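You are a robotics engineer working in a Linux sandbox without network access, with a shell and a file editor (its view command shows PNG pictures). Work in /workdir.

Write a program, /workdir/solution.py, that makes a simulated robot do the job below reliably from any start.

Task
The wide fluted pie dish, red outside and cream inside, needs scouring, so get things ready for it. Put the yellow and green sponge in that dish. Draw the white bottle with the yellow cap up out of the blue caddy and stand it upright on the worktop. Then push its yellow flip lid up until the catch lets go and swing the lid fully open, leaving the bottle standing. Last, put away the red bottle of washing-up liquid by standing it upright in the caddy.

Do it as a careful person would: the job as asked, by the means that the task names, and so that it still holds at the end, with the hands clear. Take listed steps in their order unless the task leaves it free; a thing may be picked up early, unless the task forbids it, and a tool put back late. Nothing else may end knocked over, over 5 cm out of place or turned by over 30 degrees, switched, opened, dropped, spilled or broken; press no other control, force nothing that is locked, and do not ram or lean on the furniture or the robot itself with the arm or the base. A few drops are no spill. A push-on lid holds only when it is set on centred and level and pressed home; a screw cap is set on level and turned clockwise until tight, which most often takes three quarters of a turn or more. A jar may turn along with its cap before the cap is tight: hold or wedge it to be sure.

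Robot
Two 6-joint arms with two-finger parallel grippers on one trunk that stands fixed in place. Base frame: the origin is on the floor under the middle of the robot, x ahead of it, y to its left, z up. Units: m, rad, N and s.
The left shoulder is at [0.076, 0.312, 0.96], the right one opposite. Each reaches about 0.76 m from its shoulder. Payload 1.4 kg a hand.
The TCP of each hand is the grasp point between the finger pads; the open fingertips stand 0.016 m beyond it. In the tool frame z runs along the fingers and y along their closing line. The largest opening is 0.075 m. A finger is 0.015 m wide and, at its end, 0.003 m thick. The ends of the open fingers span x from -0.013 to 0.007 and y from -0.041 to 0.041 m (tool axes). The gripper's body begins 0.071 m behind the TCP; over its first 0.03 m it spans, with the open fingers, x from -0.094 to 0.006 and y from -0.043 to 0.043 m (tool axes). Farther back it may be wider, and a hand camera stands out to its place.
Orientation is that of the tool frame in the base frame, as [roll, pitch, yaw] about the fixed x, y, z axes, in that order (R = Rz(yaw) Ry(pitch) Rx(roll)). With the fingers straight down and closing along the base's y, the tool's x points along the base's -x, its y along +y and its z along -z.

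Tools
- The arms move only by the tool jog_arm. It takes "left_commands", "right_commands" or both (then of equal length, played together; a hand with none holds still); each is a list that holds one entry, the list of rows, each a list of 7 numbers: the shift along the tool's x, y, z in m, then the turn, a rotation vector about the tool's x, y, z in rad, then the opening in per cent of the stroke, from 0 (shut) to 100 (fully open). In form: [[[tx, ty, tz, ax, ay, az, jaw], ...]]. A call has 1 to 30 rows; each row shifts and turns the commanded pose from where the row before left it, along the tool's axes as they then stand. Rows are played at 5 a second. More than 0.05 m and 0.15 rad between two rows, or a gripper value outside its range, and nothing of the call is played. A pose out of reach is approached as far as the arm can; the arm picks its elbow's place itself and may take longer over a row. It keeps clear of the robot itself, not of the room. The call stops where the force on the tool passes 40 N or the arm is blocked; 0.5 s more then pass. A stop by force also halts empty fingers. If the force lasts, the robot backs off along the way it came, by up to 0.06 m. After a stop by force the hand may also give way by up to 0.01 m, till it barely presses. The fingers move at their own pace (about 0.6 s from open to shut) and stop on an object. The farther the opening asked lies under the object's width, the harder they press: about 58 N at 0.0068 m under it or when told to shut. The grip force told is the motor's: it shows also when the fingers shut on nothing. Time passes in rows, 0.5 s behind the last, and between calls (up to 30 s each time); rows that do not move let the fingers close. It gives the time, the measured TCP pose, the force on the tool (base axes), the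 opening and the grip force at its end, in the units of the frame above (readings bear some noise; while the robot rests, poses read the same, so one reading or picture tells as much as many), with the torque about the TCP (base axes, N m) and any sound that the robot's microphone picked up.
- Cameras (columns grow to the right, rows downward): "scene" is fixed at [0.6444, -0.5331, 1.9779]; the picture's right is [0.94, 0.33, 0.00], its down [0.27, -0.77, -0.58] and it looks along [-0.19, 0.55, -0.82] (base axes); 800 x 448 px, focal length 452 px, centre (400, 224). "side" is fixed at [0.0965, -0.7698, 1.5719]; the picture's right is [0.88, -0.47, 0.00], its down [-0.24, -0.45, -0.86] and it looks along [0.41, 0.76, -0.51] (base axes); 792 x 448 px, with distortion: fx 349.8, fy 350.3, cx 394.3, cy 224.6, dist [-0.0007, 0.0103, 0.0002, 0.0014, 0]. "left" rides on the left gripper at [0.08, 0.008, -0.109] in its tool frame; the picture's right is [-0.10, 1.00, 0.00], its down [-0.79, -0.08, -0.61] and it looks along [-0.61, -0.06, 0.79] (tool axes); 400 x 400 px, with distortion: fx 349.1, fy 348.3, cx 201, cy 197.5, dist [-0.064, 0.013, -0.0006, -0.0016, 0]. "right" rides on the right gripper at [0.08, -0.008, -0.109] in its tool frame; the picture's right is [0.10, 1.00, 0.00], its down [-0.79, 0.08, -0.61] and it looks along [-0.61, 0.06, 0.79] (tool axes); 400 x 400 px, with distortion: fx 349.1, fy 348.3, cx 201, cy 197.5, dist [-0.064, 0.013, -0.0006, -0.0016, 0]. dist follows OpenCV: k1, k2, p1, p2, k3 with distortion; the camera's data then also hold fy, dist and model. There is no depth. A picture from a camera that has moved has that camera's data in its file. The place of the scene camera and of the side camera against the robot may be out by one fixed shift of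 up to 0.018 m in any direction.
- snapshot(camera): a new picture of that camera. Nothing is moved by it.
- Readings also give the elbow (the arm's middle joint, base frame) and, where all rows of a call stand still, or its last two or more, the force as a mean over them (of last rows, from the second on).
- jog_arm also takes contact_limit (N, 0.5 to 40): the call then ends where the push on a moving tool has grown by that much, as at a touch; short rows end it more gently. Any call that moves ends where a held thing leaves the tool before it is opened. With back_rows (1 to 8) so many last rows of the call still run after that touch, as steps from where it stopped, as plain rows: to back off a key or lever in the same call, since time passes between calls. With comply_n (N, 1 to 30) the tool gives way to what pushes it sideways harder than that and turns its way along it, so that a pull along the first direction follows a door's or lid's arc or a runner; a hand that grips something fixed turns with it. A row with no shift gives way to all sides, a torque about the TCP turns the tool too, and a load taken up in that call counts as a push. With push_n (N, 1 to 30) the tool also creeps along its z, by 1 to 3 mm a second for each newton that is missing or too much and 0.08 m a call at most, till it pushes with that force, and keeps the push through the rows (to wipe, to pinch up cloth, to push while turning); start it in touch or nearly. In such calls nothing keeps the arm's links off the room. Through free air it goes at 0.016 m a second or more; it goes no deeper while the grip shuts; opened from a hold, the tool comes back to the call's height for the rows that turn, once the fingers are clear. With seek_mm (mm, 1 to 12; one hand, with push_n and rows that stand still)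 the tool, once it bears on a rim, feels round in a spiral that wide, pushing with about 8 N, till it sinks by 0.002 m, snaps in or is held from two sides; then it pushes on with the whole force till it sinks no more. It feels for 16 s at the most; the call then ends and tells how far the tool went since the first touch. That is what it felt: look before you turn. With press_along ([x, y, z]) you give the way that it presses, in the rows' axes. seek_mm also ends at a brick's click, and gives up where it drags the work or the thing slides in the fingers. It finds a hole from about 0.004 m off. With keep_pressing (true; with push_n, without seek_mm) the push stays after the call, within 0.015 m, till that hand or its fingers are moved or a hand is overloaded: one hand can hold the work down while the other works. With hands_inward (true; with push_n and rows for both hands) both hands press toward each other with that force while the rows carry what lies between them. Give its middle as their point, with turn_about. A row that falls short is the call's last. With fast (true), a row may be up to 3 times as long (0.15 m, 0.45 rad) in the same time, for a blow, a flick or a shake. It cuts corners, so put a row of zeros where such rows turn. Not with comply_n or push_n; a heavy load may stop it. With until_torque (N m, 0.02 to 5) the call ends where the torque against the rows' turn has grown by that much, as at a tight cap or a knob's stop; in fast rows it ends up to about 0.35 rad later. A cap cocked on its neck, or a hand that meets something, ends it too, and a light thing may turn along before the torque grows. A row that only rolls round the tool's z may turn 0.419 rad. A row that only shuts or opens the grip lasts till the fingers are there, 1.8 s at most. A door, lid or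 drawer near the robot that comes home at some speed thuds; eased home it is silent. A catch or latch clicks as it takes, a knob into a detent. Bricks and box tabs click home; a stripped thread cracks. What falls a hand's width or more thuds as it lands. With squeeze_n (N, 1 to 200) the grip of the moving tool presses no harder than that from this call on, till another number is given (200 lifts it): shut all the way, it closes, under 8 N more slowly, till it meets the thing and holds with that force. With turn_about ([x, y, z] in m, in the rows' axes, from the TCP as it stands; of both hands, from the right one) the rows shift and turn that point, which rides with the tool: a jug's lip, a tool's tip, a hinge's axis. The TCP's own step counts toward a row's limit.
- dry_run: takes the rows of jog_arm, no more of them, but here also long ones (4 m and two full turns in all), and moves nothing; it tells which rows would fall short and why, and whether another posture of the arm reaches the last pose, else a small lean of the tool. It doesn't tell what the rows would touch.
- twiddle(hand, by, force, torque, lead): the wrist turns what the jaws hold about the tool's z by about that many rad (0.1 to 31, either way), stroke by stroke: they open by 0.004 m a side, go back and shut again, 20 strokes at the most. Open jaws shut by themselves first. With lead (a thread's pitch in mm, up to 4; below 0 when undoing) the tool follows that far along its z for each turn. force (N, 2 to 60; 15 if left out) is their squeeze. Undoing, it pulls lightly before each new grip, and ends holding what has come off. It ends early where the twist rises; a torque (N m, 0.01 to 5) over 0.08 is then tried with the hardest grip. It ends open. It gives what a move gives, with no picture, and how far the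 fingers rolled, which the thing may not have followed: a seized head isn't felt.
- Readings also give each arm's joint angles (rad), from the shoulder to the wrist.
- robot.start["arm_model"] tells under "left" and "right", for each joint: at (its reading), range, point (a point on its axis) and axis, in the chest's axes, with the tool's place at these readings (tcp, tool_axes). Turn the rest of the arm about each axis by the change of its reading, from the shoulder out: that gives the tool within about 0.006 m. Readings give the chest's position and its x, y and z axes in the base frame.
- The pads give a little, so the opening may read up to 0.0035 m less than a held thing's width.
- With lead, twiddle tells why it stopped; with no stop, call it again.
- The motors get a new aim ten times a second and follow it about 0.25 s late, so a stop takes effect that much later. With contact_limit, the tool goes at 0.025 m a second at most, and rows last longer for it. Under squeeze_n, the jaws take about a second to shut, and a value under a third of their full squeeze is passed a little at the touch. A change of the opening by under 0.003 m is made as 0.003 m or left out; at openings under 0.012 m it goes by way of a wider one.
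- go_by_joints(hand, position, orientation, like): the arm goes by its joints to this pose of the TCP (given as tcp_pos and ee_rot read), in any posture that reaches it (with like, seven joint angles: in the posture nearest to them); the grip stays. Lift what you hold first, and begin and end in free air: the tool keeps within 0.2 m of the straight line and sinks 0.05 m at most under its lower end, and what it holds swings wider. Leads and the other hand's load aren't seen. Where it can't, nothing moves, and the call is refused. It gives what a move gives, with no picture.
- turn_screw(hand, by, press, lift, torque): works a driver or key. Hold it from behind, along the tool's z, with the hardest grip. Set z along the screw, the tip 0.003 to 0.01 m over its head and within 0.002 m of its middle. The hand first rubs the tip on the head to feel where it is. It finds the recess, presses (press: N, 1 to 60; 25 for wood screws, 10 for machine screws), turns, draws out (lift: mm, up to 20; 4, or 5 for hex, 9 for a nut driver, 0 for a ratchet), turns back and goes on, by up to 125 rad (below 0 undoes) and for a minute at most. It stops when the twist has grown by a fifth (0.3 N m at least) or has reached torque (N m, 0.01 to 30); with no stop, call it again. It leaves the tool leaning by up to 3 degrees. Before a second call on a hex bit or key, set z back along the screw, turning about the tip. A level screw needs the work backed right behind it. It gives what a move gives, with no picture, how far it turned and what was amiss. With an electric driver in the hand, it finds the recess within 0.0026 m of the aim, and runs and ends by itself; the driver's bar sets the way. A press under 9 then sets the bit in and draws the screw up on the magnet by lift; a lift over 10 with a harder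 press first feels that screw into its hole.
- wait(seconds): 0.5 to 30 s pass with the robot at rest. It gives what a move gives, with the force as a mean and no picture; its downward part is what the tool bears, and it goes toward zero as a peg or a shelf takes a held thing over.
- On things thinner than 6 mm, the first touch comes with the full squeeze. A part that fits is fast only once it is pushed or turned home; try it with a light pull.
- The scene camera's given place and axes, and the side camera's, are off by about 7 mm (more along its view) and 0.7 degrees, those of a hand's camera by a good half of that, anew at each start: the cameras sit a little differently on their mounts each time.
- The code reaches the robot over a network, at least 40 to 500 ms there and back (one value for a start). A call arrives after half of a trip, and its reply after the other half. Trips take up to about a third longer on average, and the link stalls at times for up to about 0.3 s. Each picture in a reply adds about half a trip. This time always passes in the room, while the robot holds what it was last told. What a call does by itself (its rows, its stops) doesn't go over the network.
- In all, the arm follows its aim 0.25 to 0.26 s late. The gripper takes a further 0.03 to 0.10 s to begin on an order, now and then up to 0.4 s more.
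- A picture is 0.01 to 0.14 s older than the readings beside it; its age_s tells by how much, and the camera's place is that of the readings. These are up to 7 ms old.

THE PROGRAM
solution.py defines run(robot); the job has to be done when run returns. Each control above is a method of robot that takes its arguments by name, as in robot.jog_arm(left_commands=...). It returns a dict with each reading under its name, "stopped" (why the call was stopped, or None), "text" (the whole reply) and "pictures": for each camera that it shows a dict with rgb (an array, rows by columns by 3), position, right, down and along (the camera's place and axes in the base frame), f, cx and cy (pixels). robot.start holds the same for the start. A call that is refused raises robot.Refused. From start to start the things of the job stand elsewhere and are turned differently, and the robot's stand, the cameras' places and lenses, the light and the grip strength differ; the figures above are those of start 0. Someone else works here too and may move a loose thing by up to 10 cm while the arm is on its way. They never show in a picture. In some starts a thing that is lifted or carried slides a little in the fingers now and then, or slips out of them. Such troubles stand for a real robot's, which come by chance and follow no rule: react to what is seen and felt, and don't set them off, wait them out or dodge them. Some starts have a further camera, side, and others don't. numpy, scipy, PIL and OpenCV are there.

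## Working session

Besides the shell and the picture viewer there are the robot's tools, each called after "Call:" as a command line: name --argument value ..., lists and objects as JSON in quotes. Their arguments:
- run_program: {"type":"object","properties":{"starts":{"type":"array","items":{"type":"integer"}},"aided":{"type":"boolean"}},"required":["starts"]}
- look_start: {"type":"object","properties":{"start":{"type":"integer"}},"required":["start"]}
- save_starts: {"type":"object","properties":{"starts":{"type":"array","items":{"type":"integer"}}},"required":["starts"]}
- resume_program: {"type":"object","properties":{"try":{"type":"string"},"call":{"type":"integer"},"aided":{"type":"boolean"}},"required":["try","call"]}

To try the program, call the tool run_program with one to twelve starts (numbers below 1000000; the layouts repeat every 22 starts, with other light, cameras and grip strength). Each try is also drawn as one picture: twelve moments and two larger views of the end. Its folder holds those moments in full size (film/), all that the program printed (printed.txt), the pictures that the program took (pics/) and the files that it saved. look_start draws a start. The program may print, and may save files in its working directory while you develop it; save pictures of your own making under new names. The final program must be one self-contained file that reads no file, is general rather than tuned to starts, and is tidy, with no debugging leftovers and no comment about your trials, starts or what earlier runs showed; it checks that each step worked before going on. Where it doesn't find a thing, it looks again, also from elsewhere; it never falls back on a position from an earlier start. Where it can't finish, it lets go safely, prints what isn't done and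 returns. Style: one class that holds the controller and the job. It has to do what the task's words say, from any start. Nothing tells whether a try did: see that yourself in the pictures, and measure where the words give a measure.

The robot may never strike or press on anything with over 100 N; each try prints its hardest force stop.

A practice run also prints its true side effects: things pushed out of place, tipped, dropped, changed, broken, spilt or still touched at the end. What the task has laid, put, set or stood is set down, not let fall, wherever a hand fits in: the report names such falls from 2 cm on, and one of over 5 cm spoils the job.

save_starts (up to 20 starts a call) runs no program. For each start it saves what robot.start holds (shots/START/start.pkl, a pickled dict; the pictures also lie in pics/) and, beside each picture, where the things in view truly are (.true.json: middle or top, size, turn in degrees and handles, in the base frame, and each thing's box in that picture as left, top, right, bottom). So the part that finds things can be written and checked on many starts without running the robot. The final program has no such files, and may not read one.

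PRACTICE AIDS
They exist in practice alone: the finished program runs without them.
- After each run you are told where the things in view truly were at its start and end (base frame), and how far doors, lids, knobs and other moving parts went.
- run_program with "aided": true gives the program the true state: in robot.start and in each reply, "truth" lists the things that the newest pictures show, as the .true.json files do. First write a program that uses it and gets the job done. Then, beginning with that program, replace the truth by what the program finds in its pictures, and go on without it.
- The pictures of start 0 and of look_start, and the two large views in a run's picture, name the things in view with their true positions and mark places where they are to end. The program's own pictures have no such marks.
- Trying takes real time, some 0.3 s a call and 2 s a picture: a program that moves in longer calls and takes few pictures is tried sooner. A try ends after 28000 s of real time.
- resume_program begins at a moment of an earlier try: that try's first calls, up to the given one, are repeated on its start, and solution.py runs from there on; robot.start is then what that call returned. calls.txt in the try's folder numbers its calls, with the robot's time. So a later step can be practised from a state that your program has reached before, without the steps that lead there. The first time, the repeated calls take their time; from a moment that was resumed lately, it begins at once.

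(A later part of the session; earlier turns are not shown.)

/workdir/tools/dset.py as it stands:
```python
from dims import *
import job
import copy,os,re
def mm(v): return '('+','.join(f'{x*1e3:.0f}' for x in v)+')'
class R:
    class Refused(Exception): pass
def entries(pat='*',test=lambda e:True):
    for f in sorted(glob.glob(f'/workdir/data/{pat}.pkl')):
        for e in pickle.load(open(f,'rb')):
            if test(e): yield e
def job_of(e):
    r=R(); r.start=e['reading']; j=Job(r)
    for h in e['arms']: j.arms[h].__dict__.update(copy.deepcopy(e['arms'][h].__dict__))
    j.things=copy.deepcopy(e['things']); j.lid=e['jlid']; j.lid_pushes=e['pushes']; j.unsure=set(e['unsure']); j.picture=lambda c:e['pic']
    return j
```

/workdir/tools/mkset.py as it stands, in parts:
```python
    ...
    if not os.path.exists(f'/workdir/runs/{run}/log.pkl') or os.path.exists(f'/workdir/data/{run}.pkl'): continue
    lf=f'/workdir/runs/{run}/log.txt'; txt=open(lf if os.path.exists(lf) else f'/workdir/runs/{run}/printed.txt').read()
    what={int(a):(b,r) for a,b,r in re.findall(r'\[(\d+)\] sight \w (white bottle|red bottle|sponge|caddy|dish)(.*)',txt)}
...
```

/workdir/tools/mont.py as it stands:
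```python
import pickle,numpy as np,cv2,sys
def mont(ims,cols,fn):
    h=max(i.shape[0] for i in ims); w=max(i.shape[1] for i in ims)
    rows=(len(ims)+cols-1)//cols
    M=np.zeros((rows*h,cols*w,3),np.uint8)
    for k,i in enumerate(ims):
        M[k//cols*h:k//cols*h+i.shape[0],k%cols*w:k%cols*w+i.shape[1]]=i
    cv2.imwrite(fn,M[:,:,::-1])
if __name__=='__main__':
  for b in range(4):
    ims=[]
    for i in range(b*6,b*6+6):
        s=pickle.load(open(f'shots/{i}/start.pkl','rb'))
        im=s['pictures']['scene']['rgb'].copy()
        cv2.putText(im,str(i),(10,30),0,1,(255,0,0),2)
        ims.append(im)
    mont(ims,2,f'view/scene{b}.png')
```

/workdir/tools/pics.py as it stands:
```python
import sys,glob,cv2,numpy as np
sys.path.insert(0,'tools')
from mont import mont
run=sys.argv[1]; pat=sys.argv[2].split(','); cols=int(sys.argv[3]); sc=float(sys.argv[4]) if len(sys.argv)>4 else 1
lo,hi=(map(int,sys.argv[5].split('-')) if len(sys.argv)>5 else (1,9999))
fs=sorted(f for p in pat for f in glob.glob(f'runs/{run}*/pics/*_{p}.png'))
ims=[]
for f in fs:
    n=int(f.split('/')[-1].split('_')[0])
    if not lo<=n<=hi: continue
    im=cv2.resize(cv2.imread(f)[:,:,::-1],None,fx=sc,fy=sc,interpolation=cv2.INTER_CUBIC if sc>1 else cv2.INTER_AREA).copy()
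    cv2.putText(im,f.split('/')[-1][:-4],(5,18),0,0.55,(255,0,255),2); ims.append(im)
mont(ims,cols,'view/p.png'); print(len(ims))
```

Call:
run_program --starts '[76,77,78,79,80,81,82,83,84,85,86,87]'

```text
start 76: the program ran to its end; ended at 347 s after 151 calls; force stops 0; side effects: none; picture: runs/049_start76/film.png
truly, at the start (base frame, m): sponge middle [0.479, -0.108, 0.939]; pie dish middle [0.713, -0.224, 0.945], turned 17.0 degrees; cream cleaner middle [0.541, 0.127, 1.03], turned -90.0 degrees; main worktop top [0.74, -0.16, 0.923], turned -90.0 degrees; cream cleaner flip lid middle [0.541, 0.127, 1.137], turned to -0.0 degrees (shut 0.0, open 150.0); washing-up liquid middle [0.432, -0.241, 1.035], turned -61.0 degrees; carry caddy middle [0.6, 0.217, 1.028], turned -90.0 degrees; grey-blue bowl middle [0.55, -0.573, 0.965], turned -90.0 degrees; cutlery drawer middle [0.575, 0.399, 0.718], slid to 0.0 (shut 0.0, open 0.42)
truly, at the end (base frame, m): sponge middle [0.729, -0.238, 0.946]; pie dish middle [0.713, -0.224, 0.945], turned 17.0 degrees; cream cleaner middle [0.421, -0.11, 1.026], turned -71.0 degrees; main worktop top [0.74, -0.16, 0.923], turned -90.0 degrees; cream cleaner flip lid middle [0.459, -0.097, 1.137], turned to 150.0 degrees (shut 0.0, open 150.0); washing-up liquid middle [0.544, 0.224, 1.039], turned 34.0 degrees; carry caddy middle [0.6, 0.217, 1.028], turned -90.0 degrees; grey-blue bowl middle [0.55, -0.573, 0.965], turned -90.0 degrees
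truly, parts that move: cream cleaner flip lid turns from 0 (shut) to 150 (open) degrees: -0 at the start, -0 to 150 on the way, 150 at the end; cutlery drawer slides from 0 (shut) to 420 (open) mm: 0 at the start, 0 to 0 on the way, 0 at the end; front lid clip turns from 0 (shut) to 90 (open) degrees: 0 at the start, 0 to 0 on the way, 0 at the end; left lid clip turns from 0 (shut) to 90 (open) degrees: 0 at the start, 0 to 0 on the way, 0 at the end; right lid clip turns from 0 (shut) to 90 (open) degrees: 0 at the start, 0 to 0 on the way, 0 at the end; kitchen scale tare button slides from 0 (shut) to 2 (open) mm: -0 at the start, -0 to -0 on the way, -0 at the end; back lid clip turns from 0 (shut) to 90 (open) degrees: 0 at the start, 0 to 0 on the way, 0 at the end
Next: put the sponge in the dish
Next: put the sponge in the dish
Next: stand the white bottle on the worktop
Next: open the flip lid
Next: stand the red bottle in the caddy
The job is done.

start 77: the program ran to its end; ended at 266 s after 118 calls; force stops 0; side effects: none; picture: runs/049_start77/film.png
truly, at the start (base frame, m): sponge middle [0.487, -0.106, 0.939]; pie dish middle [0.704, -0.288, 0.945], turned -80.0 degrees; cream cleaner middle [0.541, 0.085, 1.03], turned -90.0 degrees; main worktop top [0.74, -0.26, 0.923], turned -90.0 degrees; cream cleaner flip lid middle [0.541, 0.085, 1.137], turned to -0.0 degrees (shut 0.0, open 150.0); washing-up liquid middle [0.506, -0.329, 1.035], turned -106.0 degrees; carry caddy middle [0.6, 0.175, 1.028], turned -90.0 degrees; cutlery drawer middle [0.575, 0.299, 0.718], slid to 0.0 (shut 0.0, open 0.42); grey-blue bowl middle [0.55, -0.615, 0.965], turned -90.0 degrees; left crockery cupboard door middle [0.409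, -0.276, 0.462], turned to 0.0 degrees (shut 0.0, open 100.0)
truly, at the end (base frame, m): sponge middle [0.704, -0.286, 0.946]; pie dish middle [0.704, -0.288, 0.945], turned -80.0 degrees; cream cleaner middle [0.424, -0.113, 1.026], turned -62.0 degrees; main worktop top [0.74, -0.26, 0.923], turned -90.0 degrees; cream cleaner flip lid middle [0.459, -0.095, 1.137], turned to 150.0 degrees (shut 0.0, open 150.0); washing-up liquid middle [0.526, 0.116, 1.039], turned -79.0 degrees; carry caddy middle [0.6, 0.175, 1.028], turned -90.0 degrees
truly, parts that move: cream cleaner flip lid turns from 0 (shut) to 150 (open) degrees: -0 at the start, -0 to 150 on the way, 150 at the end; cutlery drawer slides from 0 (shut) to 420 (open) mm: 0 at the start, 0 to 0 on the way, 0 at the end; left crockery cupboard door turns from 0 (shut) to 100 (open) degrees: 0 at the start, 0 to 0 on the way, 0 at the end; front lid clip turns from 0 (shut) to 90 (open) degrees: 0 at the start, 0 to 0 on the way, 0 at the end; right lid clip turns from 0 (shut) to 90 (open) degrees: 0 at the start, 0 to 0 on the way, 0 at the end; left lid clip turns from 0 (shut) to 90 (open) degrees: 0 at the start, 0 to 0 on the way, 0 at the end; back lid clip turns from 0 (shut) to 90 (open) degrees: 0 at the start, 0 to 0 on the way, 0 at the end
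Next: put the sponge in the dish
Next: stand the white bottle on the worktop
Next: open the flip lid
Next: stand the red bottle in the caddy
The job is done.

start 78: the program ran to its end; ended at 261 s after 129 calls; force stops 0; side effects: none; picture: runs/049_start78/film.png
truly, at the start (base frame, m): sponge middle [0.441, -0.105, 0.939]; pie dish middle [0.652, -0.14, 0.945], turned -174.0 degrees; cream cleaner middle [0.505, 0.15, 1.03], turned -90.0 degrees; main worktop top [0.74, -0.16, 0.923], turned -90.0 degrees; cream cleaner flip lid middle [0.505, 0.15, 1.137], turned to -0.0 degrees (shut 0.0, open 150.0); washing-up liquid middle [0.454, -0.269, 1.035], turned 164.0 degrees; carry caddy middle [0.564, 0.24, 1.028], turned -90.0 degrees; grey-blue bowl middle [0.514, -0.55, 0.965], turned -90.0 degrees
truly, at the end (base frame, m): sponge middle [0.662, -0.135, 0.946]; pie dish middle [0.652, -0.14, 0.945], turned -174.0 degrees; cream cleaner middle [0.444, -0.08, 1.026], turned -62.0 degrees; main worktop top [0.74, -0.16, 0.923], turned -90.0 degrees; cream cleaner flip lid middle [0.479, -0.062, 1.137], turned to 150.0 degrees (shut 0.0, open 150.0); washing-up liquid middle [0.5, 0.259, 1.039], turned -145.0 degrees; carry caddy middle [0.564, 0.24, 1.028], turned -90.0 degrees; grey-blue bowl middle [0.514, -0.55, 0.965], turned -90.0 degrees
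truly, parts that move: cream cleaner flip lid turns from 0 (shut) to 150 (open) degrees: -0 at the start, -0 to 150 on the way, 150 at the end; cutlery drawer slides from 0 (shut) to 420 (open) mm: 0 at the start, 0 to 0 on the way, 0 at the end; front lid clip turns from 0 (shut) to 90 (open) degrees: 0 at the start, 0 to 0 on the way, 0 at the end; right lid clip turns from 0 (shut) to 90 (open) degrees: 0 at the start, 0 to 0 on the way, 0 at the end; left lid clip turns from 0 (shut) to 90 (open) degrees: 0 at the start, 0 to 0 on the way, 0 at the end; back lid clip turns from 0 (shut) to 90 (open) degrees: 0 at the start, 0 to 0 on the way, 0 at the end
Next: put the sponge in the dish
Next: stand the white bottle on the worktop
Next: open the flip lid
Next: stand the red bottle in the caddy
The job is done.

start 79: the program ran to its end; ended at 390 s after 182 calls; force stops 0; side effects: none; picture: runs/049_start79/film.png
truly, at the start (base frame, m): sponge middle [0.485, -0.076, 0.939]; pie dish middle [0.698, -0.294, 0.945], turned 81.0 degrees; cream cleaner middle [0.541, 0.107, 1.03], turned -90.0 degrees; main worktop top [0.74, -0.16, 0.923], turned -90.0 degrees; cream cleaner flip lid middle [0.541, 0.107, 1.137], turned to -0.0 degrees (shut 0.0, open 150.0); washing-up liquid middle [0.461, -0.272, 1.035], turned -152.0 degrees; carry caddy middle [0.6, 0.197, 1.028], turned -90.0 degrees; cutlery drawer middle [0.575, 0.399, 0.718], slid to 0.0 (shut 0.0, open 0.42); grey-blue bowl middle [0.55, -0.593, 0.965], turned -90.0 degrees
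truly, at the end (base frame, m): sponge middle [0.695, -0.291, 0.946]; pie dish middle [0.698, -0.294, 0.945], turned 81.0 degrees; cream cleaner middle [0.445, -0.063, 1.026], turned -67.0 degrees; main worktop top [0.74, -0.16, 0.923], turned -90.0 degrees; cream cleaner flip lid middle [0.482, -0.047, 1.137], turned to 150.0 degrees (shut 0.0, open 150.0); washing-up liquid middle [0.526, 0.125, 1.039], turned -99.0 degrees; carry caddy middle [0.6, 0.197, 1.028], turned -90.0 degrees
truly, parts that move: cream cleaner flip lid turns from 0 (shut) to 150 (open) degrees: -0 at the start, -0 to 150 on the way, 150 at the end; cutlery drawer slides from 0 (shut) to 420 (open) mm: 0 at the start, 0 to 0 on the way, 0 at the end; front lid clip turns from 0 (shut) to 90 (open) degrees: 0 at the start, 0 to 0 on the way, 0 at the end; right lid clip turns from 0 (shut) to 90 (open) degrees: 0 at the start, 0 to 0 on the way, 0 at the end; back lid clip turns from 0 (shut) to 90 (open) degrees: 0 at the start, 0 to 0 on the way, 0 at the end; left lid clip turns from 0 (shut) to 90 (open) degrees: 0 at the start, 0 to 0 on the way, 0 at the end
Next: put the sponge in the dish
Next: stand the white bottle on the worktop
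Next: open the flip lid
Next: stand the red bottle in the caddy
Trouble: the left arm stopped: stopped (left hand): the held thing left the tool; the commanded pose is now the measured one
Next: stand the red bottle in the caddy
Trouble: the right arm stopped: stopped (right hand): the held thing left the tool; the commanded pose is now the measured one
Next: stand the red bottle in the caddy
Trouble: the right arm stopped: stopped (right hand): the held thing left the tool; the commanded pose is now the measured one
Next: stand the red bottle in the caddy
The job is done.

start 80: the program ran to its end; ended at 512 s after 214 calls; force stops 0; side effects: none; picture: runs/049_start80/film.png
truly, at the start (base frame, m): sponge middle [0.403, -0.041, 0.939]; pie dish middle [0.696, -0.283, 0.945], turned 12.0 degrees; cream cleaner middle [0.541, 0.095, 1.03], turned -90.0 degrees; main worktop top [0.74, -0.16, 0.923], turned -90.0 degrees; cream cleaner flip lid middle [0.541, 0.095, 1.137], turned to -0.0 degrees (shut 0.0, open 150.0); washing-up liquid middle [0.397, -0.287, 1.035], turned -70.0 degrees; carry caddy middle [0.6, 0.185, 1.028], turned -90.0 degrees; grey-blue bowl middle [0.55, -0.605, 0.965], turned -90.0 degrees; cutlery drawer middle [0.575, 0.399, 0.718], slid to 0.0 (shut 0.0, open 0.42)
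truly, at the end (base frame, m): sponge middle [0.681, -0.277, 0.946]; pie dish middle [0.696, -0.283, 0.945], turned 12.0 degrees; cream cleaner middle [0.436, -0.136, 1.026], turned -67.0 degrees; main worktop top [0.74, -0.16, 0.923], turned -90.0 degrees; cream cleaner flip lid middle [0.472, -0.12, 1.137], turned to 150.0 degrees (shut 0.0, open 150.0); washing-up liquid middle [0.532, -0.099, 1.035], turned -77.0 degrees; carry caddy middle [0.6, 0.185, 1.028], turned -90.0 degrees
truly, parts that move: cream cleaner flip lid turns from 0 (shut) to 150 (open) degrees: -0 at the start, -0 to 150 on the way, 150 at the end; cutlery drawer slides from 0 (shut) to 420 (open) mm: 0 at the start, 0 to 0 on the way, 0 at the end; front lid clip turns from 0 (shut) to 90 (open) degrees: 0 at the start, 0 to 0 on the way, 0 at the end; right lid clip turns from 0 (shut) to 90 (open) degrees: 0 at the start, 0 to 0 on the way, 0 at the end; kitchen scale tare button slides from 0 (shut) to 2 (open) mm: -0 at the start, -0 to -0 on the way, -0 at the end; left lid clip turns from 0 (shut) to 90 (open) degrees: 0 at the start, 0 to 0 on the way, 0 at the end; back lid clip turns from 0 (shut) to 90 (open) degrees: 0 at the start, 0 to 0 on the way, 0 at the end
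Next: put the sponge in the dish
Next: put the sponge in the dish
Next: stand the white bottle on the worktop
Trouble: the left arm stopped: stopped (left hand): the held thing left the tool; the commanded pose is now the measured one
Next: stand the white bottle on the worktop
Next: open the flip lid
Next: stand the red bottle in the caddy
Trouble: there is no room to move the red bottle
Next: stand the red bottle in the caddy
Trouble: there is no room to move the red bottle
Next: stand the red bottle in the caddy
Trouble: there is no room to move the red bottle
Next: stand the red bottle in the caddy
Trouble: there is no room to move the red bottle
Next: stand the red bottle in the caddy
Trouble: there is no room to move the red bottle
Next: stand the red bottle in the caddy
Trouble: there is no room to move the red bottle
Next: stand the red bottle in the caddy
Trouble: there is no room to move the red bottle
Next: stand the red bottle in the caddy
Trouble: there is no room to move the red bottle
Next: stand the red bottle in the caddy
Trouble: there is no room to move the red bottle
Next: stand the red bottle in the caddy
Trouble: there is no room to move the red bottle
Next: stand the red bottle in the caddy
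Trouble: there is no room to move the red bottle
Next: stand the red bottle in the caddy
Trouble: there is no room to move the red bottle
Next: stand the red bottle in the caddy
Trouble: there is no room to move the red bottle
Next: stand the red bottle in the caddy
Trouble: there is no room to move the red bottle
Not done: stand the red bottle in the caddy

start 81: the program ran to its end; ended at 267 s after 125 calls; force stops 0; side effects: none; picture: runs/049_start81/film.png
truly, at the start (base frame, m): sponge middle [0.41, -0.259, 0.939]; pie dish middle [0.638, -0.473, 0.945], turned -173.0 degrees; cream cleaner middle [0.488, -0.05, 1.03], turned -90.0 degrees; main worktop top [0.74, -0.36, 0.923], turned -90.0 degrees; cream cleaner flip lid middle [0.488, -0.05, 1.137], turned to -0.0 degrees (shut 0.0, open 150.0); washing-up liquid middle [0.432, -0.473, 1.035], turned -130.0 degrees; carry caddy middle [0.547, 0.04, 1.028], turned -90.0 degrees; cutlery drawer middle [0.575, 0.199, 0.718], slid to 0.0 (shut 0.0, open 0.42); grey-blue bowl middle [0.497, -0.75, 0.965], turned -90.0 degrees; left crockery cupboard door middle [0.409, -0.376, 0.462], turned to 0.0 degrees (shut 0.0, open 100.0)
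truly, at the end (base frame, m): sponge middle [0.628, -0.447, 0.946]; pie dish middle [0.638, -0.473, 0.945], turned -173.0 degrees; cream cleaner middle [0.437, -0.271, 1.026], turned -68.0 degrees; main worktop top [0.74, -0.36, 0.923], turned -90.0 degrees; cream cleaner flip lid middle [0.473, -0.257, 1.137], turned to 150.0 degrees (shut 0.0, open 150.0); washing-up liquid middle [0.491, 0.003, 1.039], turned -106.0 degrees; carry caddy middle [0.547, 0.04, 1.028], turned -90.0 degrees
truly, parts that move: cream cleaner flip lid turns from 0 (shut) to 150 (open) degrees: -0 at the start, -0 to 150 on the way, 150 at the end; cutlery drawer slides from 0 (shut) to 420 (open) mm: 0 at the start, 0 to 0 on the way, 0 at the end; left crockery cupboard door turns from 0 (shut) to 100 (open) degrees: 0 at the start, 0 to 0 on the way, 0 at the end; front lid clip turns from 0 (shut) to 90 (open) degrees: 0 at the start, 0 to 0 on the way, 0 at the end; right lid clip turns from 0 (shut) to 90 (open) degrees: 0 at the start, 0 to 0 on the way, 0 at the end; kitchen scale tare button slides from 0 (shut) to 2 (open) mm: -0 at the start, -0 to -0 on the way, -0 at the end; left lid clip turns from 0 (shut) to 90 (open) degrees: 0 at the start, 0 to 0 on the way, 0 at the end; back lid clip turns from 0 (shut) to 90 (open) degrees: 0 at the start, 0 to 0 on the way, 0 at the end
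Next: put the sponge in the dish
Next: stand the white bottle on the worktop
Next: open the flip lid
Next: stand the red bottle in the caddy
The job is done.

start 82: the program ran to its end; ended at 259 s after 122 calls; force stops 0; side effects: none; picture: runs/049_start82/film.png
truly, at the start (base frame, m): sponge middle [0.441, -0.124, 0.939]; pie dish middle [0.665, -0.251, 0.945], turned 7.0 degrees; cream cleaner middle [0.508, 0.05, 1.03], turned -90.0 degrees; main worktop top [0.74, -0.26, 0.923], turned -90.0 degrees; cream cleaner flip lid middle [0.508, 0.05, 1.137], turned to -0.0 degrees (shut 0.0, open 150.0); washing-up liquid middle [0.48, -0.261, 1.035], turned -78.0 degrees; carry caddy middle [0.567, 0.14, 1.028], turned -90.0 degrees; cutlery drawer middle [0.575, 0.299, 0.718], slid to 0.0 (shut 0.0, open 0.42); grey-blue bowl middle [0.517, -0.65, 0.965], turned -90.0 degrees; left crockery cupboard door middle [0.409, -0.276, 0.462], turned to 0.0 degrees (shut 0.0, open 100.0)
truly, at the end (base frame, m): sponge middle [0.668, -0.243, 0.946]; pie dish middle [0.665, -0.251, 0.945], turned 7.0 degrees; cream cleaner middle [0.427, -0.128, 1.026], turned -51.0 degrees; main worktop top [0.74, -0.26, 0.923], turned -90.0 degrees; cream cleaner flip lid middle [0.458, -0.103, 1.137], turned to 150.0 degrees (shut 0.0, open 150.0); washing-up liquid middle [0.493, 0.107, 1.039], turned -87.0 degrees; carry caddy middle [0.567, 0.14, 1.028], turned -90.0 degrees
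truly, parts that move: cream cleaner flip lid turns from 0 (shut) to 150 (open) degrees: -0 at the start, -0 to 150 on the way, 150 at the end; cutlery drawer slides from 0 (shut) to 420 (open) mm: 0 at the start, 0 to 0 on the way, 0 at the end; left crockery cupboard door turns from 0 (shut) to 100 (open) degrees: 0 at the start, 0 to 0 on the way, 0 at the end; front lid clip turns from 0 (shut) to 90 (open) degrees: 0 at the start, 0 to 0 on the way, 0 at the end; right lid clip turns from 0 (shut) to 90 (open) degrees: 0 at the start, 0 to 0 on the way, 0 at the end; left lid clip turns from 0 (shut) to 90 (open) degrees: 0 at the start, 0 to 0 on the way, 0 at the end; back lid clip turns from 0 (shut) to 90 (open) degrees: 0 at the start, 0 to 0 on the way, 0 at the end
Next: put the sponge in the dish
Next: stand the white bottle on the worktop
Next: open the flip lid
Next: stand the red bottle in the caddy
The job is done.

start 83: the program ran to its end; ended at 303 s after 141 calls; force stops 0; side effects: none; picture: runs/049_start83/film.png
truly, at the start (base frame, m): sponge middle [0.443, -0.072, 0.939]; pie dish middle [0.672, -0.285, 0.945], turned -82.0 degrees; cream cleaner middle [0.493, 0.1, 1.03], turned -90.0 degrees; main worktop top [0.74, -0.21, 0.923], turned -90.0 degrees; cream cleaner flip lid middle [0.493, 0.1, 1.137], turned to -0.0 degrees (shut 0.0, open 150.0); washing-up liquid middle [0.449, -0.294, 1.035], turned -122.0 degrees; carry caddy middle [0.552, 0.19, 1.028], turned -90.0 degrees; cutlery drawer middle [0.575, 0.349, 0.718], slid to 0.0 (shut 0.0, open 0.42); grey-blue bowl middle [0.502, -0.6, 0.965], turned -90.0 degrees; left crockery cupboard door middle [0.409, -0.226, 0.462], turned to 0.0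 degrees (shut 0.0, open 100.0)
truly, at the end (base frame, m): sponge middle [0.672, -0.275, 0.946]; pie dish middle [0.672, -0.285, 0.945], turned -82.0 degrees; cream cleaner middle [0.434, -0.106, 1.026], turned -51.0 degrees; main worktop top [0.74, -0.21, 0.923], turned -90.0 degrees; cream cleaner flip lid middle [0.465, -0.081, 1.137], turned to 150.0 degrees (shut 0.0, open 150.0); washing-up liquid middle [0.477, 0.143, 1.039], turned -101.0 degrees; carry caddy middle [0.552, 0.19, 1.028], turned -90.0 degrees; grey-blue bowl middle [0.502, -0.6, 0.965], turned -90.0 degrees
truly, parts that move: cream cleaner flip lid turns from 0 (shut) to 150 (open) degrees: -0 at the start, -0 to 150 on the way, 150 at the end; cutlery drawer slides from 0 (shut) to 420 (open) mm: 0 at the start, 0 to 0 on the way, 0 at the end; left crockery cupboard door turns from 0 (shut) to 100 (open) degrees: 0 at the start, 0 to 0 on the way, 0 at the end; front lid clip turns from 0 (shut) to 90 (open) degrees: 0 at the start, 0 to 0 on the way, 0 at the end; right lid clip turns from 0 (shut) to 90 (open) degrees: 0 at the start, 0 to 0 on the way, 0 at the end; left lid clip turns from 0 (shut) to 90 (open) degrees: 0 at the start, 0 to 0 on the way, 0 at the end; kitchen scale tare button slides from 0 (shut) to 2 (open) mm: -0 at the start, -0 to -0 on the way, -0 at the end; back lid clip turns from 0 (shut) to 90 (open) degrees: 0 at the start, 0 to 0 on the way, 0 at the end
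Next: put the sponge in the dish
Trouble: the right camera does not show the sponge where it should be
Trouble: the right camera does not show the sponge where it should be
Trouble: the right camera does not show the sponge where it should be
Next: stand the white bottle on the worktop
Next: open the flip lid
Next: stand the red bottle in the caddy
The job is done.

start 84: the program ran to its end; ended at 328 s after 148 calls; force stops 0; side effects: none; picture: runs/049_start84/film.png
truly, at the start (base frame, m): sponge middle [0.421, -0.024, 0.939]; pie dish middle [0.682, -0.205, 0.945], turned 90.0 degrees; cream cleaner middle [0.541, 0.204, 1.03], turned -90.0 degrees; main worktop top [0.74, -0.06, 0.923], turned -90.0 degrees; cream cleaner flip lid middle [0.541, 0.204, 1.137], turned to -0.0 degrees (shut 0.0, open 150.0); washing-up liquid middle [0.416, -0.158, 1.035], turned -121.0 degrees; carry caddy middle [0.6, 0.294, 1.028], turned -90.0 degrees; grey-blue bowl middle [0.55, -0.496, 0.965], turned -90.0 degrees; cutlery drawer middle [0.575, 0.499, 0.718], slid to 0.0 (shut 0.0, open 0.42)
truly, at the end (base frame, m): sponge middle [0.666, -0.206, 0.946]; pie dish middle [0.682, -0.205, 0.945], turned 90.0 degrees; cream cleaner middle [0.433, -0.11, 1.026], turned -83.0 degrees; main worktop top [0.74, -0.06, 0.923], turned -90.0 degrees; cream cleaner flip lid middle [0.472, -0.106, 1.137], turned to 150.0 degrees (shut 0.0, open 150.0); washing-up liquid middle [0.533, 0.295, 1.039], turned -96.0 degrees; carry caddy middle [0.6, 0.294, 1.028], turned -90.0 degrees; grey-blue bowl middle [0.55, -0.496, 0.965], turned -90.0 degrees
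truly, parts that move: cream cleaner flip lid turns from 0 (shut) to 150 (open) degrees: -0 at the start, -0 to 150 on the way, 150 at the end; cutlery drawer slides from 0 (shut) to 420 (open) mm: 0 at the start, 0 to 0 on the way, 0 at the end; front lid clip turns from 0 (shut) to 90 (open) degrees: 0 at the start, 0 to 0 on the way, 0 at the end; right lid clip turns from 0 (shut) to 90 (open) degrees: 0 at the start, 0 to 0 on the way, 0 at the end; left lid clip turns from 0 (shut) to 90 (open) degrees: 0 at the start, 0 to 0 on the way, 0 at the end; back lid clip turns from 0 (shut) to 90 (open) degrees: 0 at the start, 0 to 0 on the way, 0 at the end
Next: put the sponge in the dish
Next: put the sponge in the dish
Next: stand the white bottle on the worktop
Next: open the flip lid
Next: stand the red bottle in the caddy
The job is done.

start 85: the program ran to its end; ended at 323 s after 159 calls; force stops 0; side effects: none; picture: runs/049_start85/film.png
truly, at the start (base frame, m): sponge middle [0.453, -0.027, 0.939]; pie dish middle [0.644, -0.247, 0.945], turned 0.0 degrees; cream cleaner middle [0.478, 0.15, 1.03], turned -90.0 degrees; main worktop top [0.74, -0.16, 0.923], turned -90.0 degrees; cream cleaner flip lid middle [0.478, 0.15, 1.137], turned to -0.0 degrees (shut 0.0, open 150.0); washing-up liquid middle [0.467, -0.177, 1.035], turned -92.0 degrees; carry caddy middle [0.537, 0.24, 1.028], turned -90.0 degrees; grey-blue bowl middle [0.487, -0.55, 0.965], turned -90.0 degrees
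truly, at the end (base frame, m): sponge middle [0.631, -0.239, 0.946]; pie dish middle [0.644, -0.247, 0.945], turned 0.0 degrees; cream cleaner middle [0.45, -0.103, 1.026], turned -57.0 degrees; main worktop top [0.74, -0.16, 0.923], turned -90.0 degrees; cream cleaner flip lid middle [0.483, -0.082, 1.137], turned to 150.0 degrees (shut 0.0, open 150.0); washing-up liquid middle [0.475, 0.245, 1.039], turned -35.0 degrees; carry caddy middle [0.537, 0.24, 1.028], turned -90.0 degrees; grey-blue bowl middle [0.487, -0.55, 0.965], turned -90.0 degrees
truly, parts that move: cream cleaner flip lid turns from 0 (shut) to 150 (open) degrees: -0 at the start, -0 to 150 on the way, 150 at the end; cutlery drawer slides from 0 (shut) to 420 (open) mm: 0 at the start, 0 to 0 on the way, 0 at the end; front lid clip turns from 0 (shut) to 90 (open) degrees: 0 at the start, 0 to 0 on the way, 0 at the end; left lid clip turns from 0 (shut) to 90 (open) degrees: 0 at the start, 0 to 0 on the way, 0 at the end; right lid clip turns from 0 (shut) to 90 (open) degrees: 0 at the start, 0 to 0 on the way, 0 at the end; back lid clip turns from 0 (shut) to 90 (open) degrees: 0 at the start, 0 to 0 on the way, 0 at the end
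Next: put the sponge in the dish
Next: put the sponge in the dish
Next: stand the white bottle on the worktop
Next: open the flip lid
Next: stand the red bottle in the caddy
The job is done.

start 86: the program ran to its end; ended at 343 s after 132 calls; force stops 0; side effects: none; picture: runs/049_start86/film.png
truly, at the start (base frame, m): sponge middle [0.427, 0.017, 0.939]; pie dish middle [0.709, -0.003, 0.945], turned 84.0 degrees; cream cleaner middle [0.475, 0.25, 1.03], turned -90.0 degrees; main worktop top [0.74, -0.06, 0.923], turned -90.0 degrees; cream cleaner flip lid middle [0.475, 0.25, 1.137], turned to -0.0 degrees (shut 0.0, open 150.0); washing-up liquid middle [0.43, -0.205, 1.035], turned -150.0 degrees; carry caddy middle [0.534, 0.34, 1.028], turned -90.0 degrees; grey-blue bowl middle [0.484, -0.45, 0.965], turned -90.0 degrees; kitchen scale middle [0.709, -0.44, 0.932], turned -90.0 degrees
truly, at the end (base frame, m): sponge middle [0.695, -0.005, 0.946]; pie dish middle [0.709, -0.003, 0.945], turned 84.0 degrees; cream cleaner middle [0.447, 0.009, 1.026], turned -54.0 degrees; main worktop top [0.74, -0.06, 0.923], turned -90.0 degrees; cream cleaner flip lid middle [0.479, 0.032, 1.137], turned to 150.0 degrees (shut 0.0, open 150.0); washing-up liquid middle [0.461, 0.344, 1.039], turned -98.0 degrees; carry caddy middle [0.534, 0.34, 1.028], turned -90.0 degrees; grey-blue bowl middle [0.484, -0.45, 0.965], turned -90.0 degrees
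truly, parts that move: cream cleaner flip lid turns from 0 (shut) to 150 (open) degrees: -0 at the start, -0 to 150 on the way, 150 at the end; cutlery drawer slides from 0 (shut) to 420 (open) mm: 0 at the start, 0 to 0 on the way, 0 at the end; front lid clip turns from 0 (shut) to 90 (open) degrees: 0 at the start, 0 to 0 on the way, 0 at the end; left lid clip turns from 0 (shut) to 90 (open) degrees: 0 at the start, 0 to 0 on the way, 0 at the end; right lid clip turns from 0 (shut) to 90 (open) degrees: 0 at the start, 0 to 0 on the way, 0 at the end; back lid clip turns from 0 (shut) to 90 (open) degrees: 0 at the start, 0 to 0 on the way, 0 at the end
Next: put the sponge in the dish
Trouble: the left camera does not show the sponge where it should be
Next: stand the white bottle on the worktop
Next: open the flip lid
Next: stand the red bottle in the caddy
The job is done.

start 87: the program ran to its end; ended at 282 s after 125 calls; force stops 0; side effects: none; picture: runs/049_start87/film.png
truly, at the start (base frame, m): sponge middle [0.41, -0.056, 0.939]; pie dish middle [0.653, -0.323, 0.945], turned 85.0 degrees; cream cleaner middle [0.541, 0.094, 1.03], turned -90.0 degrees; main worktop top [0.74, -0.26, 0.923], turned -90.0 degrees; cream cleaner flip lid middle [0.541, 0.094, 1.137], turned to -0.0 degrees (shut 0.0, open 150.0); washing-up liquid middle [0.46, -0.254, 1.035], turned 61.0 degrees; carry caddy middle [0.6, 0.184, 1.028], turned -90.0 degrees; cutlery drawer middle [0.575, 0.299, 0.718], slid to 0.0 (shut 0.0, open 0.42); grey-blue bowl middle [0.55, -0.606, 0.965], turned -90.0 degrees; left crockery cupboard door middle [0.409, -0.276, 0.462], turned to 0.0 degrees (shut 0.0, open 100.0)
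truly, at the end (base frame, m): sponge middle [0.652, -0.336, 0.946]; pie dish middle [0.653, -0.323, 0.945], turned 85.0 degrees; cream cleaner middle [0.446, -0.076, 1.026], turned -64.0 degrees; main worktop top [0.74, -0.26, 0.923], turned -90.0 degrees; cream cleaner flip lid middle [0.481, -0.059, 1.137], turned to 150.0 degrees (shut 0.0, open 150.0); washing-up liquid middle [0.537, 0.207, 1.039], turned 101.0 degrees; carry caddy middle [0.6, 0.184, 1.028], turned -90.0 degrees
truly, parts that move: cream cleaner flip lid turns from 0 (shut) to 150 (open) degrees: -0 at the start, -0 to 150 on the way, 150 at the end; cutlery drawer slides from 0 (shut) to 420 (open) mm: 0 at the start, 0 to 0 on the way, 0 at the end; left crockery cupboard door turns from 0 (shut) to 100 (open) degrees: 0 at the start, 0 to 0 on the way, 0 at the end; front lid clip turns from 0 (shut) to 90 (open) degrees: 0 at the start, 0 to 0 on the way, 0 at the end; right lid clip turns from 0 (shut) to 90 (open) degrees: 0 at the start, 0 to 0 on the way, 0 at the end; left lid clip turns from 0 (shut) to 90 (open) degrees: 0 at the start, 0 to 0 on the way, 0 at the end; back lid clip turns from 0 (shut) to 90 (open) degrees: 0 at the start, 0 to 0 on the way, 0 at the end
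Next: put the sponge in the dish
Next: stand the white bottle on the worktop
Next: open the flip lid
Next: stand the red bottle in the caddy
The job is done.
```

```bash
cd /workdir && cp solution.py solution_v49.py && ls runs/049_start83/pics/*.png | xargs -n1 basename | tr '\n' ' '; python3 tools/pics.py 049_start83 right 3 1.2 20-70
```

```text
000_left.png 000_right.png 000_scene.png 000_side.png 007_scene.png 010_right.png 013_scene.png 016_scene.png 017_right.png 019_right.png 026_scene.png 029_scene.png 040_right.png 048_right.png 056_right.png 059_scene.png 062_scene.png 063_right.png 065_right.png 068_right.png 076_scene.png 084_scene.png 093_right.png 096_scene.png 099_scene.png 100_left.png 102_left.png 108_right.png 112_right.png 118_right.png 120_right.png 126_right.png 133_right.png 141_scene.png 143_scene.png 144_right.png 146_right.png 151_scene.png 159_scene.png 167_right.png 170_scene.png 6
```

View /workdir/view/p.png

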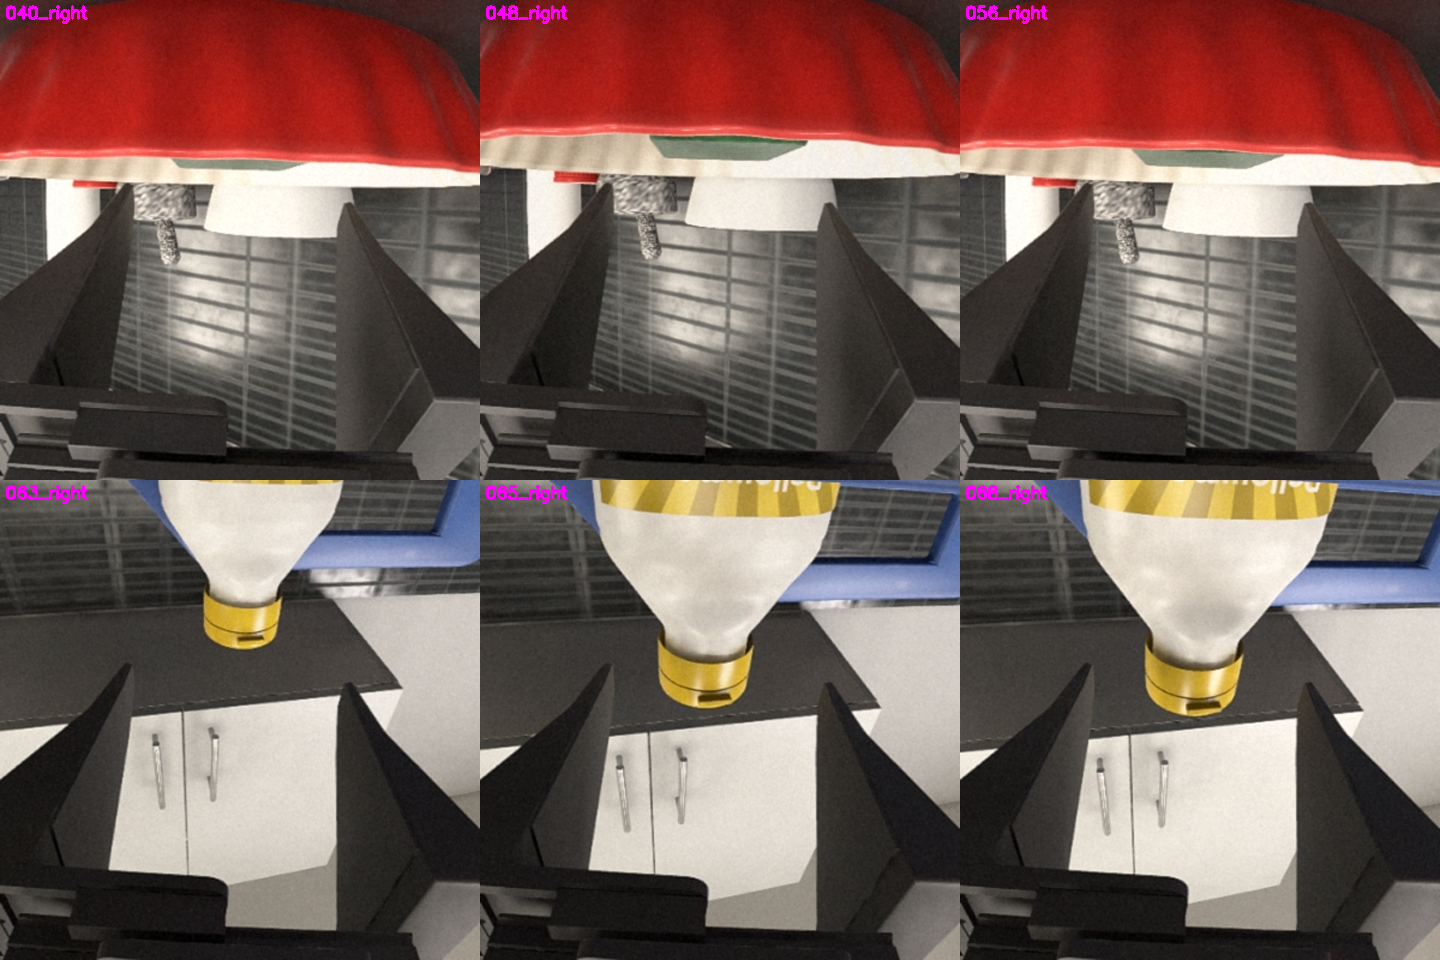

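View /workdir/runs/049_start80/film.png

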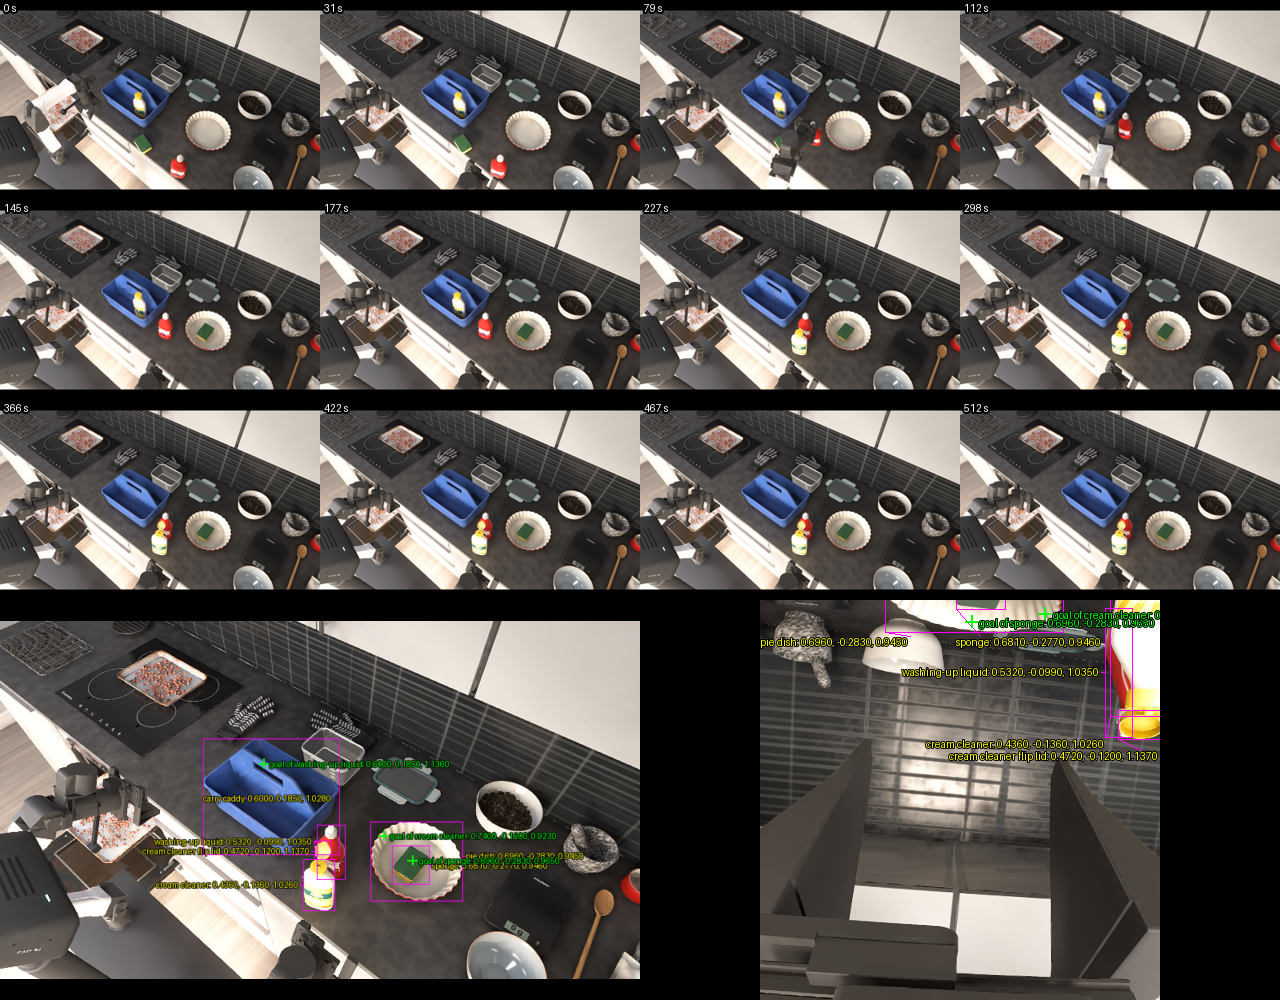

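```bash
cd /workdir && grep -A1 "leave_sponge>line" runs/04[0-8]*/log.txt | grep "sight" | awk '{print}' | sed 's/runs\///; s/\/log.txt//' | cut -c1-170; cat tools/sv.py | head -40; cat tools/mkset.py | head -50
```

```text
044_start46-[54] sight R sponge (0.666,-0.174,0.923,178) reach 0.012 lean [0.8 1.3] sup 0.56  offset (18,-2,-8) vs true (13,0,-7) 1
045_start46-[54] sight R sponge (0.666,-0.173,0.922,179) reach 0.012 lean [0.8 1.4] sup 0.59  offset (19,-2,-9) vs true (13,1,-8) 1
046_start56-[32] sight R sponge (0.664,-0.118,0.946,8) reach 0.012 lean [ 1.6 -3.6] sup 0.45  offset (17,41,15) vs true (11,8,16) -1
046_start56-[41] sight R sponge (0.664,-0.118,0.946,8) reach 0.012 lean [0. 0.] sup 0.00  offset (17,41,15) vs true (28,18,-1) -5
046_start56-[47] sight R sponge (0.677,-0.124,0.949,8) reach 0.012 lean [ 1.3 -3.6] sup 0.47  offset (30,35,18) vs true (11,8,19) -1
046_start56-[56] sight R sponge (0.682,-0.120,0.949,9) reach 0.012 lean [ 1.5 -3.1] sup 0.48  offset (35,39,18) vs true (11,8,19) -1
046_start56-[65] sight R sponge (0.683,-0.120,0.953,8) reach 0.012 lean [1.1 0.3] sup 0.03  offset (35,39,18) vs true (7,-39,23) 30
046_start56-[71] sight R sponge (0.681,-0.110,0.966,-0) reach 0.012 lean [2.6 5.7] sup 0.01  offset (35,39,18) vs true (5,-29,36) 22
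046_start56-[77] sight R sponge (0.682,-0.118,0.952,7) reach 0.012 lean [1.1 0.5] sup 0.02  offset (35,39,18) vs true (10,-38,22) 24
046_start56-[89] sight R sponge (0.681,-0.113,0.956,10) reach 0.012 lean [1.2 0.1] sup 0.03  offset (35,39,18) vs true (5,-28,26) 40
046_start56-[95] sight R sponge (0.684,-0.119,0.957,11) reach 0.012 lean [1.3 0.1] sup 0.03  offset (35,39,18) vs true (2,-33,27) 45
046_start56-[101] sight R sponge (0.677,-0.109,0.956,5) reach 0.012 lean [1.7 0.2] sup 0.13  offset (35,39,18) vs true (-15,-15,26) 50
047_start46-[54] sight R sponge (0.665,-0.172,0.923,-182) reach 0.012 lean [0.5 1.7] sup 0.45  offset (17,0,-8) vs true (12,1,-7) 0
047_start56-[32] sight R sponge (0.666,-0.119,0.949,8) reach 0.012 lean [ 1.5 -3.2] sup 0.49  offset (19,42,18) vs true (11,9,19) -1
047_start60-[31] sight R sponge (0.680,-0.257,0.930,145) reach 0.012 lean [-2.5  4.3] sup 0.30  offset (26,20,-1) vs true (10,-6,0) 2
047_start61-[31] sight R sponge (0.674,-0.287,0.920,141) reach 0.012 lean [-2.   3.1] sup 0.39  offset (14,12,-11) vs true (9,-9,-10) 1
047_start62-[53] sight R sponge (0.685,-0.206,0.923,-176) reach 0.012 lean [1.3 1.4] sup 0.50  offset (-0,9,-8) vs true (13,2,-7) -2
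047_start63-[78] sight R sponge (0.644,-0.247,0.931,-173) reach 0.012 lean [ 1.2 -0.1] sup 0.81  offset (9,-10,0) vs true (10,0,1) -0
047_start65-[33] sight R sponge (0.649,-0.320,0.917,-166) reach 0.012 lean [1.1 2.2] sup 0.68  offset (-7,4,-14) vs true (13,4,-13) -1
047_start66-[29] sight R sponge (0.670,-0.111,0.925,8) reach 0.012 lean [1.  1.4] sup 0.55  offset (20,-26,-6) vs true (12,3,-5) -1
047_start67-[32] sight R sponge (0.659,-0.173,0.941,29) reach 0.012 lean [ 2.  -0.6] sup 0.48  offset (26,3,10) vs true (10,5,11) -3
047_start68-[60] sight R sponge (0.676,-0.178,0.922,-171) reach 0.012 lean [1.3 1.3] sup 0.60  offset (-15,14,-9) vs true (15,1,-8) 0
047_start69-[56] sight R sponge (0.725,-0.144,0.939,-168) reach 0.012 lean [-1.2 -0.6] sup 0.41  offset (9,26,8) vs true (15,3,9) 0
048_start64-[41] sight L sponge (0.708,0.004,0.939,-21) reach 0.012 lean [2.  1.7] sup 0.02  offset (-16,9,-0) vs true (5,4,9) 1
048_start64-[47] sight L sponge (0.707,0.000,0.938,-18) reach 0.012 lean [-0.5  3.6] sup 0.11  offset (-16,9,-0) vs true (1,0,8) 4
048_start64-[53] sight L sponge (0.707,0.003,0.938,-20) reach 0.012 lean [-0.3  3.9] sup 0.09  offset (-16,9,-0) vs true (-1,4,8) 1
048_start65-[70] sight R sponge (0.635,-0.337,0.917,172) reach 0.012 lean [1.  1.9] sup 0.41  offset (-23,-19,-14) vs true (13,0,-13) -1
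048_start70-[63] sight R sponge (0.673,-0.075,0.933,-159) reach 0.012 lean [-2.3 -1.6] sup 0.53  offset (6,25,2) vs true (14,6,3) 3
048_start71-[73] sight R sponge (0.673,-0.293,0.940,4) reach 0.012 lean [ 1.1 -3.2] sup 0.51  offset (-24,41,9) vs true (16,-1,10) 1
048_start72-[34] sight R sponge (0.758,-0.336,0.949,-179) reach 0.012 lean [-4.6 -3.5] sup 0.41  offset (8,30,18) vs true (14,1,19) 2
048_start73-[32] sight R sponge (0.711,-0.080,0.926,-163) reach 0.012 lean [0.6 0.8] sup 0.33  offset (-15,-32,-5) vs true (11,4,-4) -1
048_start74-[32] sight R sponge (0.671,-0.345,0.923,179) reach 0.012 lean [1.7 0.8] sup 0.45  offset (10,-23,-8) vs true (13,-1,-7) -1
048_start75-[31] sight R sponge (0.675,-0.229,0.919,164) reach 0.012 lean [-0.4  2.5] sup 0.39  offset (-14,15,-12) vs true (13,-2,-11) 3
"""sv.py [pat]: redo the surveys of the data set; prints what looks wrong"""
from dset import *
TN={'white bottle':'cream cleaner','red bottle':'washing-up liquid'}
of=job.find
def f2(v,th,g,*a):
    r=of(v,th,g,*a); got.setdefault(th.name,[]).append((0,None if r is None else round(float(coverage(v,th.shape,r))))); return r
job.find=f2; n_=0
for pat in sys.argv[1:]:
  for e in entries(pat,lambda e:e['cam']=='scene'):
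    j=job_of(e); T=e['T']; held=[a.holds for a in j.arms.values() if a.holds]; got={}; n_+=1
    j.shown=copy.deepcopy(e.get('shown')) or {n:(v.copy(),0) for n,v in j.things.items() if n not in j.unsure}; j.tilts.update(e.get('tilts',{})); old=copy.deepcopy(j.things); un=set(j.unsure)
    rest=not held and all(j.pose(h)[0,3]<0.3 for h in BASE)
    t=time.time(); ch=j.survey(rest); t=time.time()-t
    if not T: continue
    ref=np.median([(j.things[n]-T[n])[:2] for n in j.things if n in T],0); o=[]
    for n in THINGS:
        if n in held: continue
        tt=e['truth'].get(TN.get(n,n),{}).get('tilt') or 0
        if n in j.unsure: o.append(f'{n} UNSURE {got[n]}')
        elif j.tilts[n] or tt>10: o.append(f'{n} tilt {j.tilts[n]} true {tt} {j.things[n].round(3)} {got[n]}')
        elif n in T and np.linalg.norm((j.things[n]-T[n])[:2]-ref)>0.025: o.append(f'{n} OFF {mm((j.things[n]-T[n])[:2]-ref)} {got[n]}')
        elif n in old and n not in un and distance(old[n],j.things[n])>0: o.append(f'{n} moved {mm((j.things[n]-old[n])[:2])} err {mm((j.things[n]-T[n])[:2]-ref)}')
        elif len(got[n])>1 or got[n][0][1] is None: o.append(f'{n[0]}:{got[n]}')
    if o: print(e['run'],e['call'],held,f'{t:.0f}s',*o,flush=True)
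print(n_)
"""mkset.py RUN...: store the hand sightings and scene pictures of dev runs under data/"""
from replay import *
os.makedirs('/workdir/data',exist_ok=True)
for d in sys.argv[1:]:
    run=os.path.basename(d.rstrip('/'))
    if not os.path.exists(f'/workdir/runs/{run}/log.pkl') or os.path.exists(f'/workdir/data/{run}.pkl'): continue
    lf=f'/workdir/runs/{run}/log.txt'; txt=open(lf if os.path.exists(lf) else f'/workdir/runs/{run}/printed.txt').read()
    what={int(a):(b,r) for a,b,r in re.findall(r'\[(\d+)\] sight \w (white bottle|red bottle|sponge|caddy|dish)(.*)',txt)}
    out=[]
    try:
        for c,cam,j,T,lid in shots(run):
            p=j.picture(cam)
            e=dict(run=run,call=c,cam=cam,pic=p,T=T,lid=lid,things=dict(j.things),reading={k:v for k,v in j.reading.items() if k not in('pictures','truth','text')},
                   arms=j.arms,jlid=j.lid,pushes=j.lid_pushes,unsure=set(j.unsure),truth=j.truth,shown=j.shown,tilts=j.tilts,usual=j.usual_offset)
            if c in what:
                e['name']=what[c][0]; e['reach']=float((re.findall(r'reach ([0-9.]+)',what[c][1]) or [0.04])[0]); e['old']=what[c][1]
            out.append(e)
    except Exception as x: print(run,'failed',repr(x)); continue
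    pickle.dump(out,open(f'/workdir/data/{run}.pkl','wb')); print(run,len(out))
```

```bash
cd /workdir/tools && export OMP_NUM_THREADS=1 && python3 mkset.py ../runs/048* ; cat dset.py; cd ..; python3 tools/pics.py 046_start56 right 4 0.9 30-130
```

```text
048_start64 50
048_start65 65
048_start70 48
048_start71 50
048_start72 39
048_start73 47
048_start74 46
048_start75 40
from dims import *
import job
import copy,os,re
def mm(v): return '('+','.join(f'{x*1e3:.0f}' for x in v)+')'
class R:
    class Refused(Exception): pass
def entries(pat='*',test=lambda e:True):
    for f in sorted(glob.glob(f'/workdir/data/{pat}.pkl')):
        for e in pickle.load(open(f,'rb')):
            if test(e): yield e
def job_of(e):
    r=R(); r.start=e['reading']; j=Job(r)
    for h in e['arms']: j.arms[h].__dict__.update(copy.deepcopy(e['arms'][h].__dict__))
    j.things=copy.deepcopy(e['things']); j.lid=e['jlid']; j.lid_pushes=e['pushes']; j.unsure=set(e['unsure']); j.picture=lambda c:e['pic']
    return j
10
```

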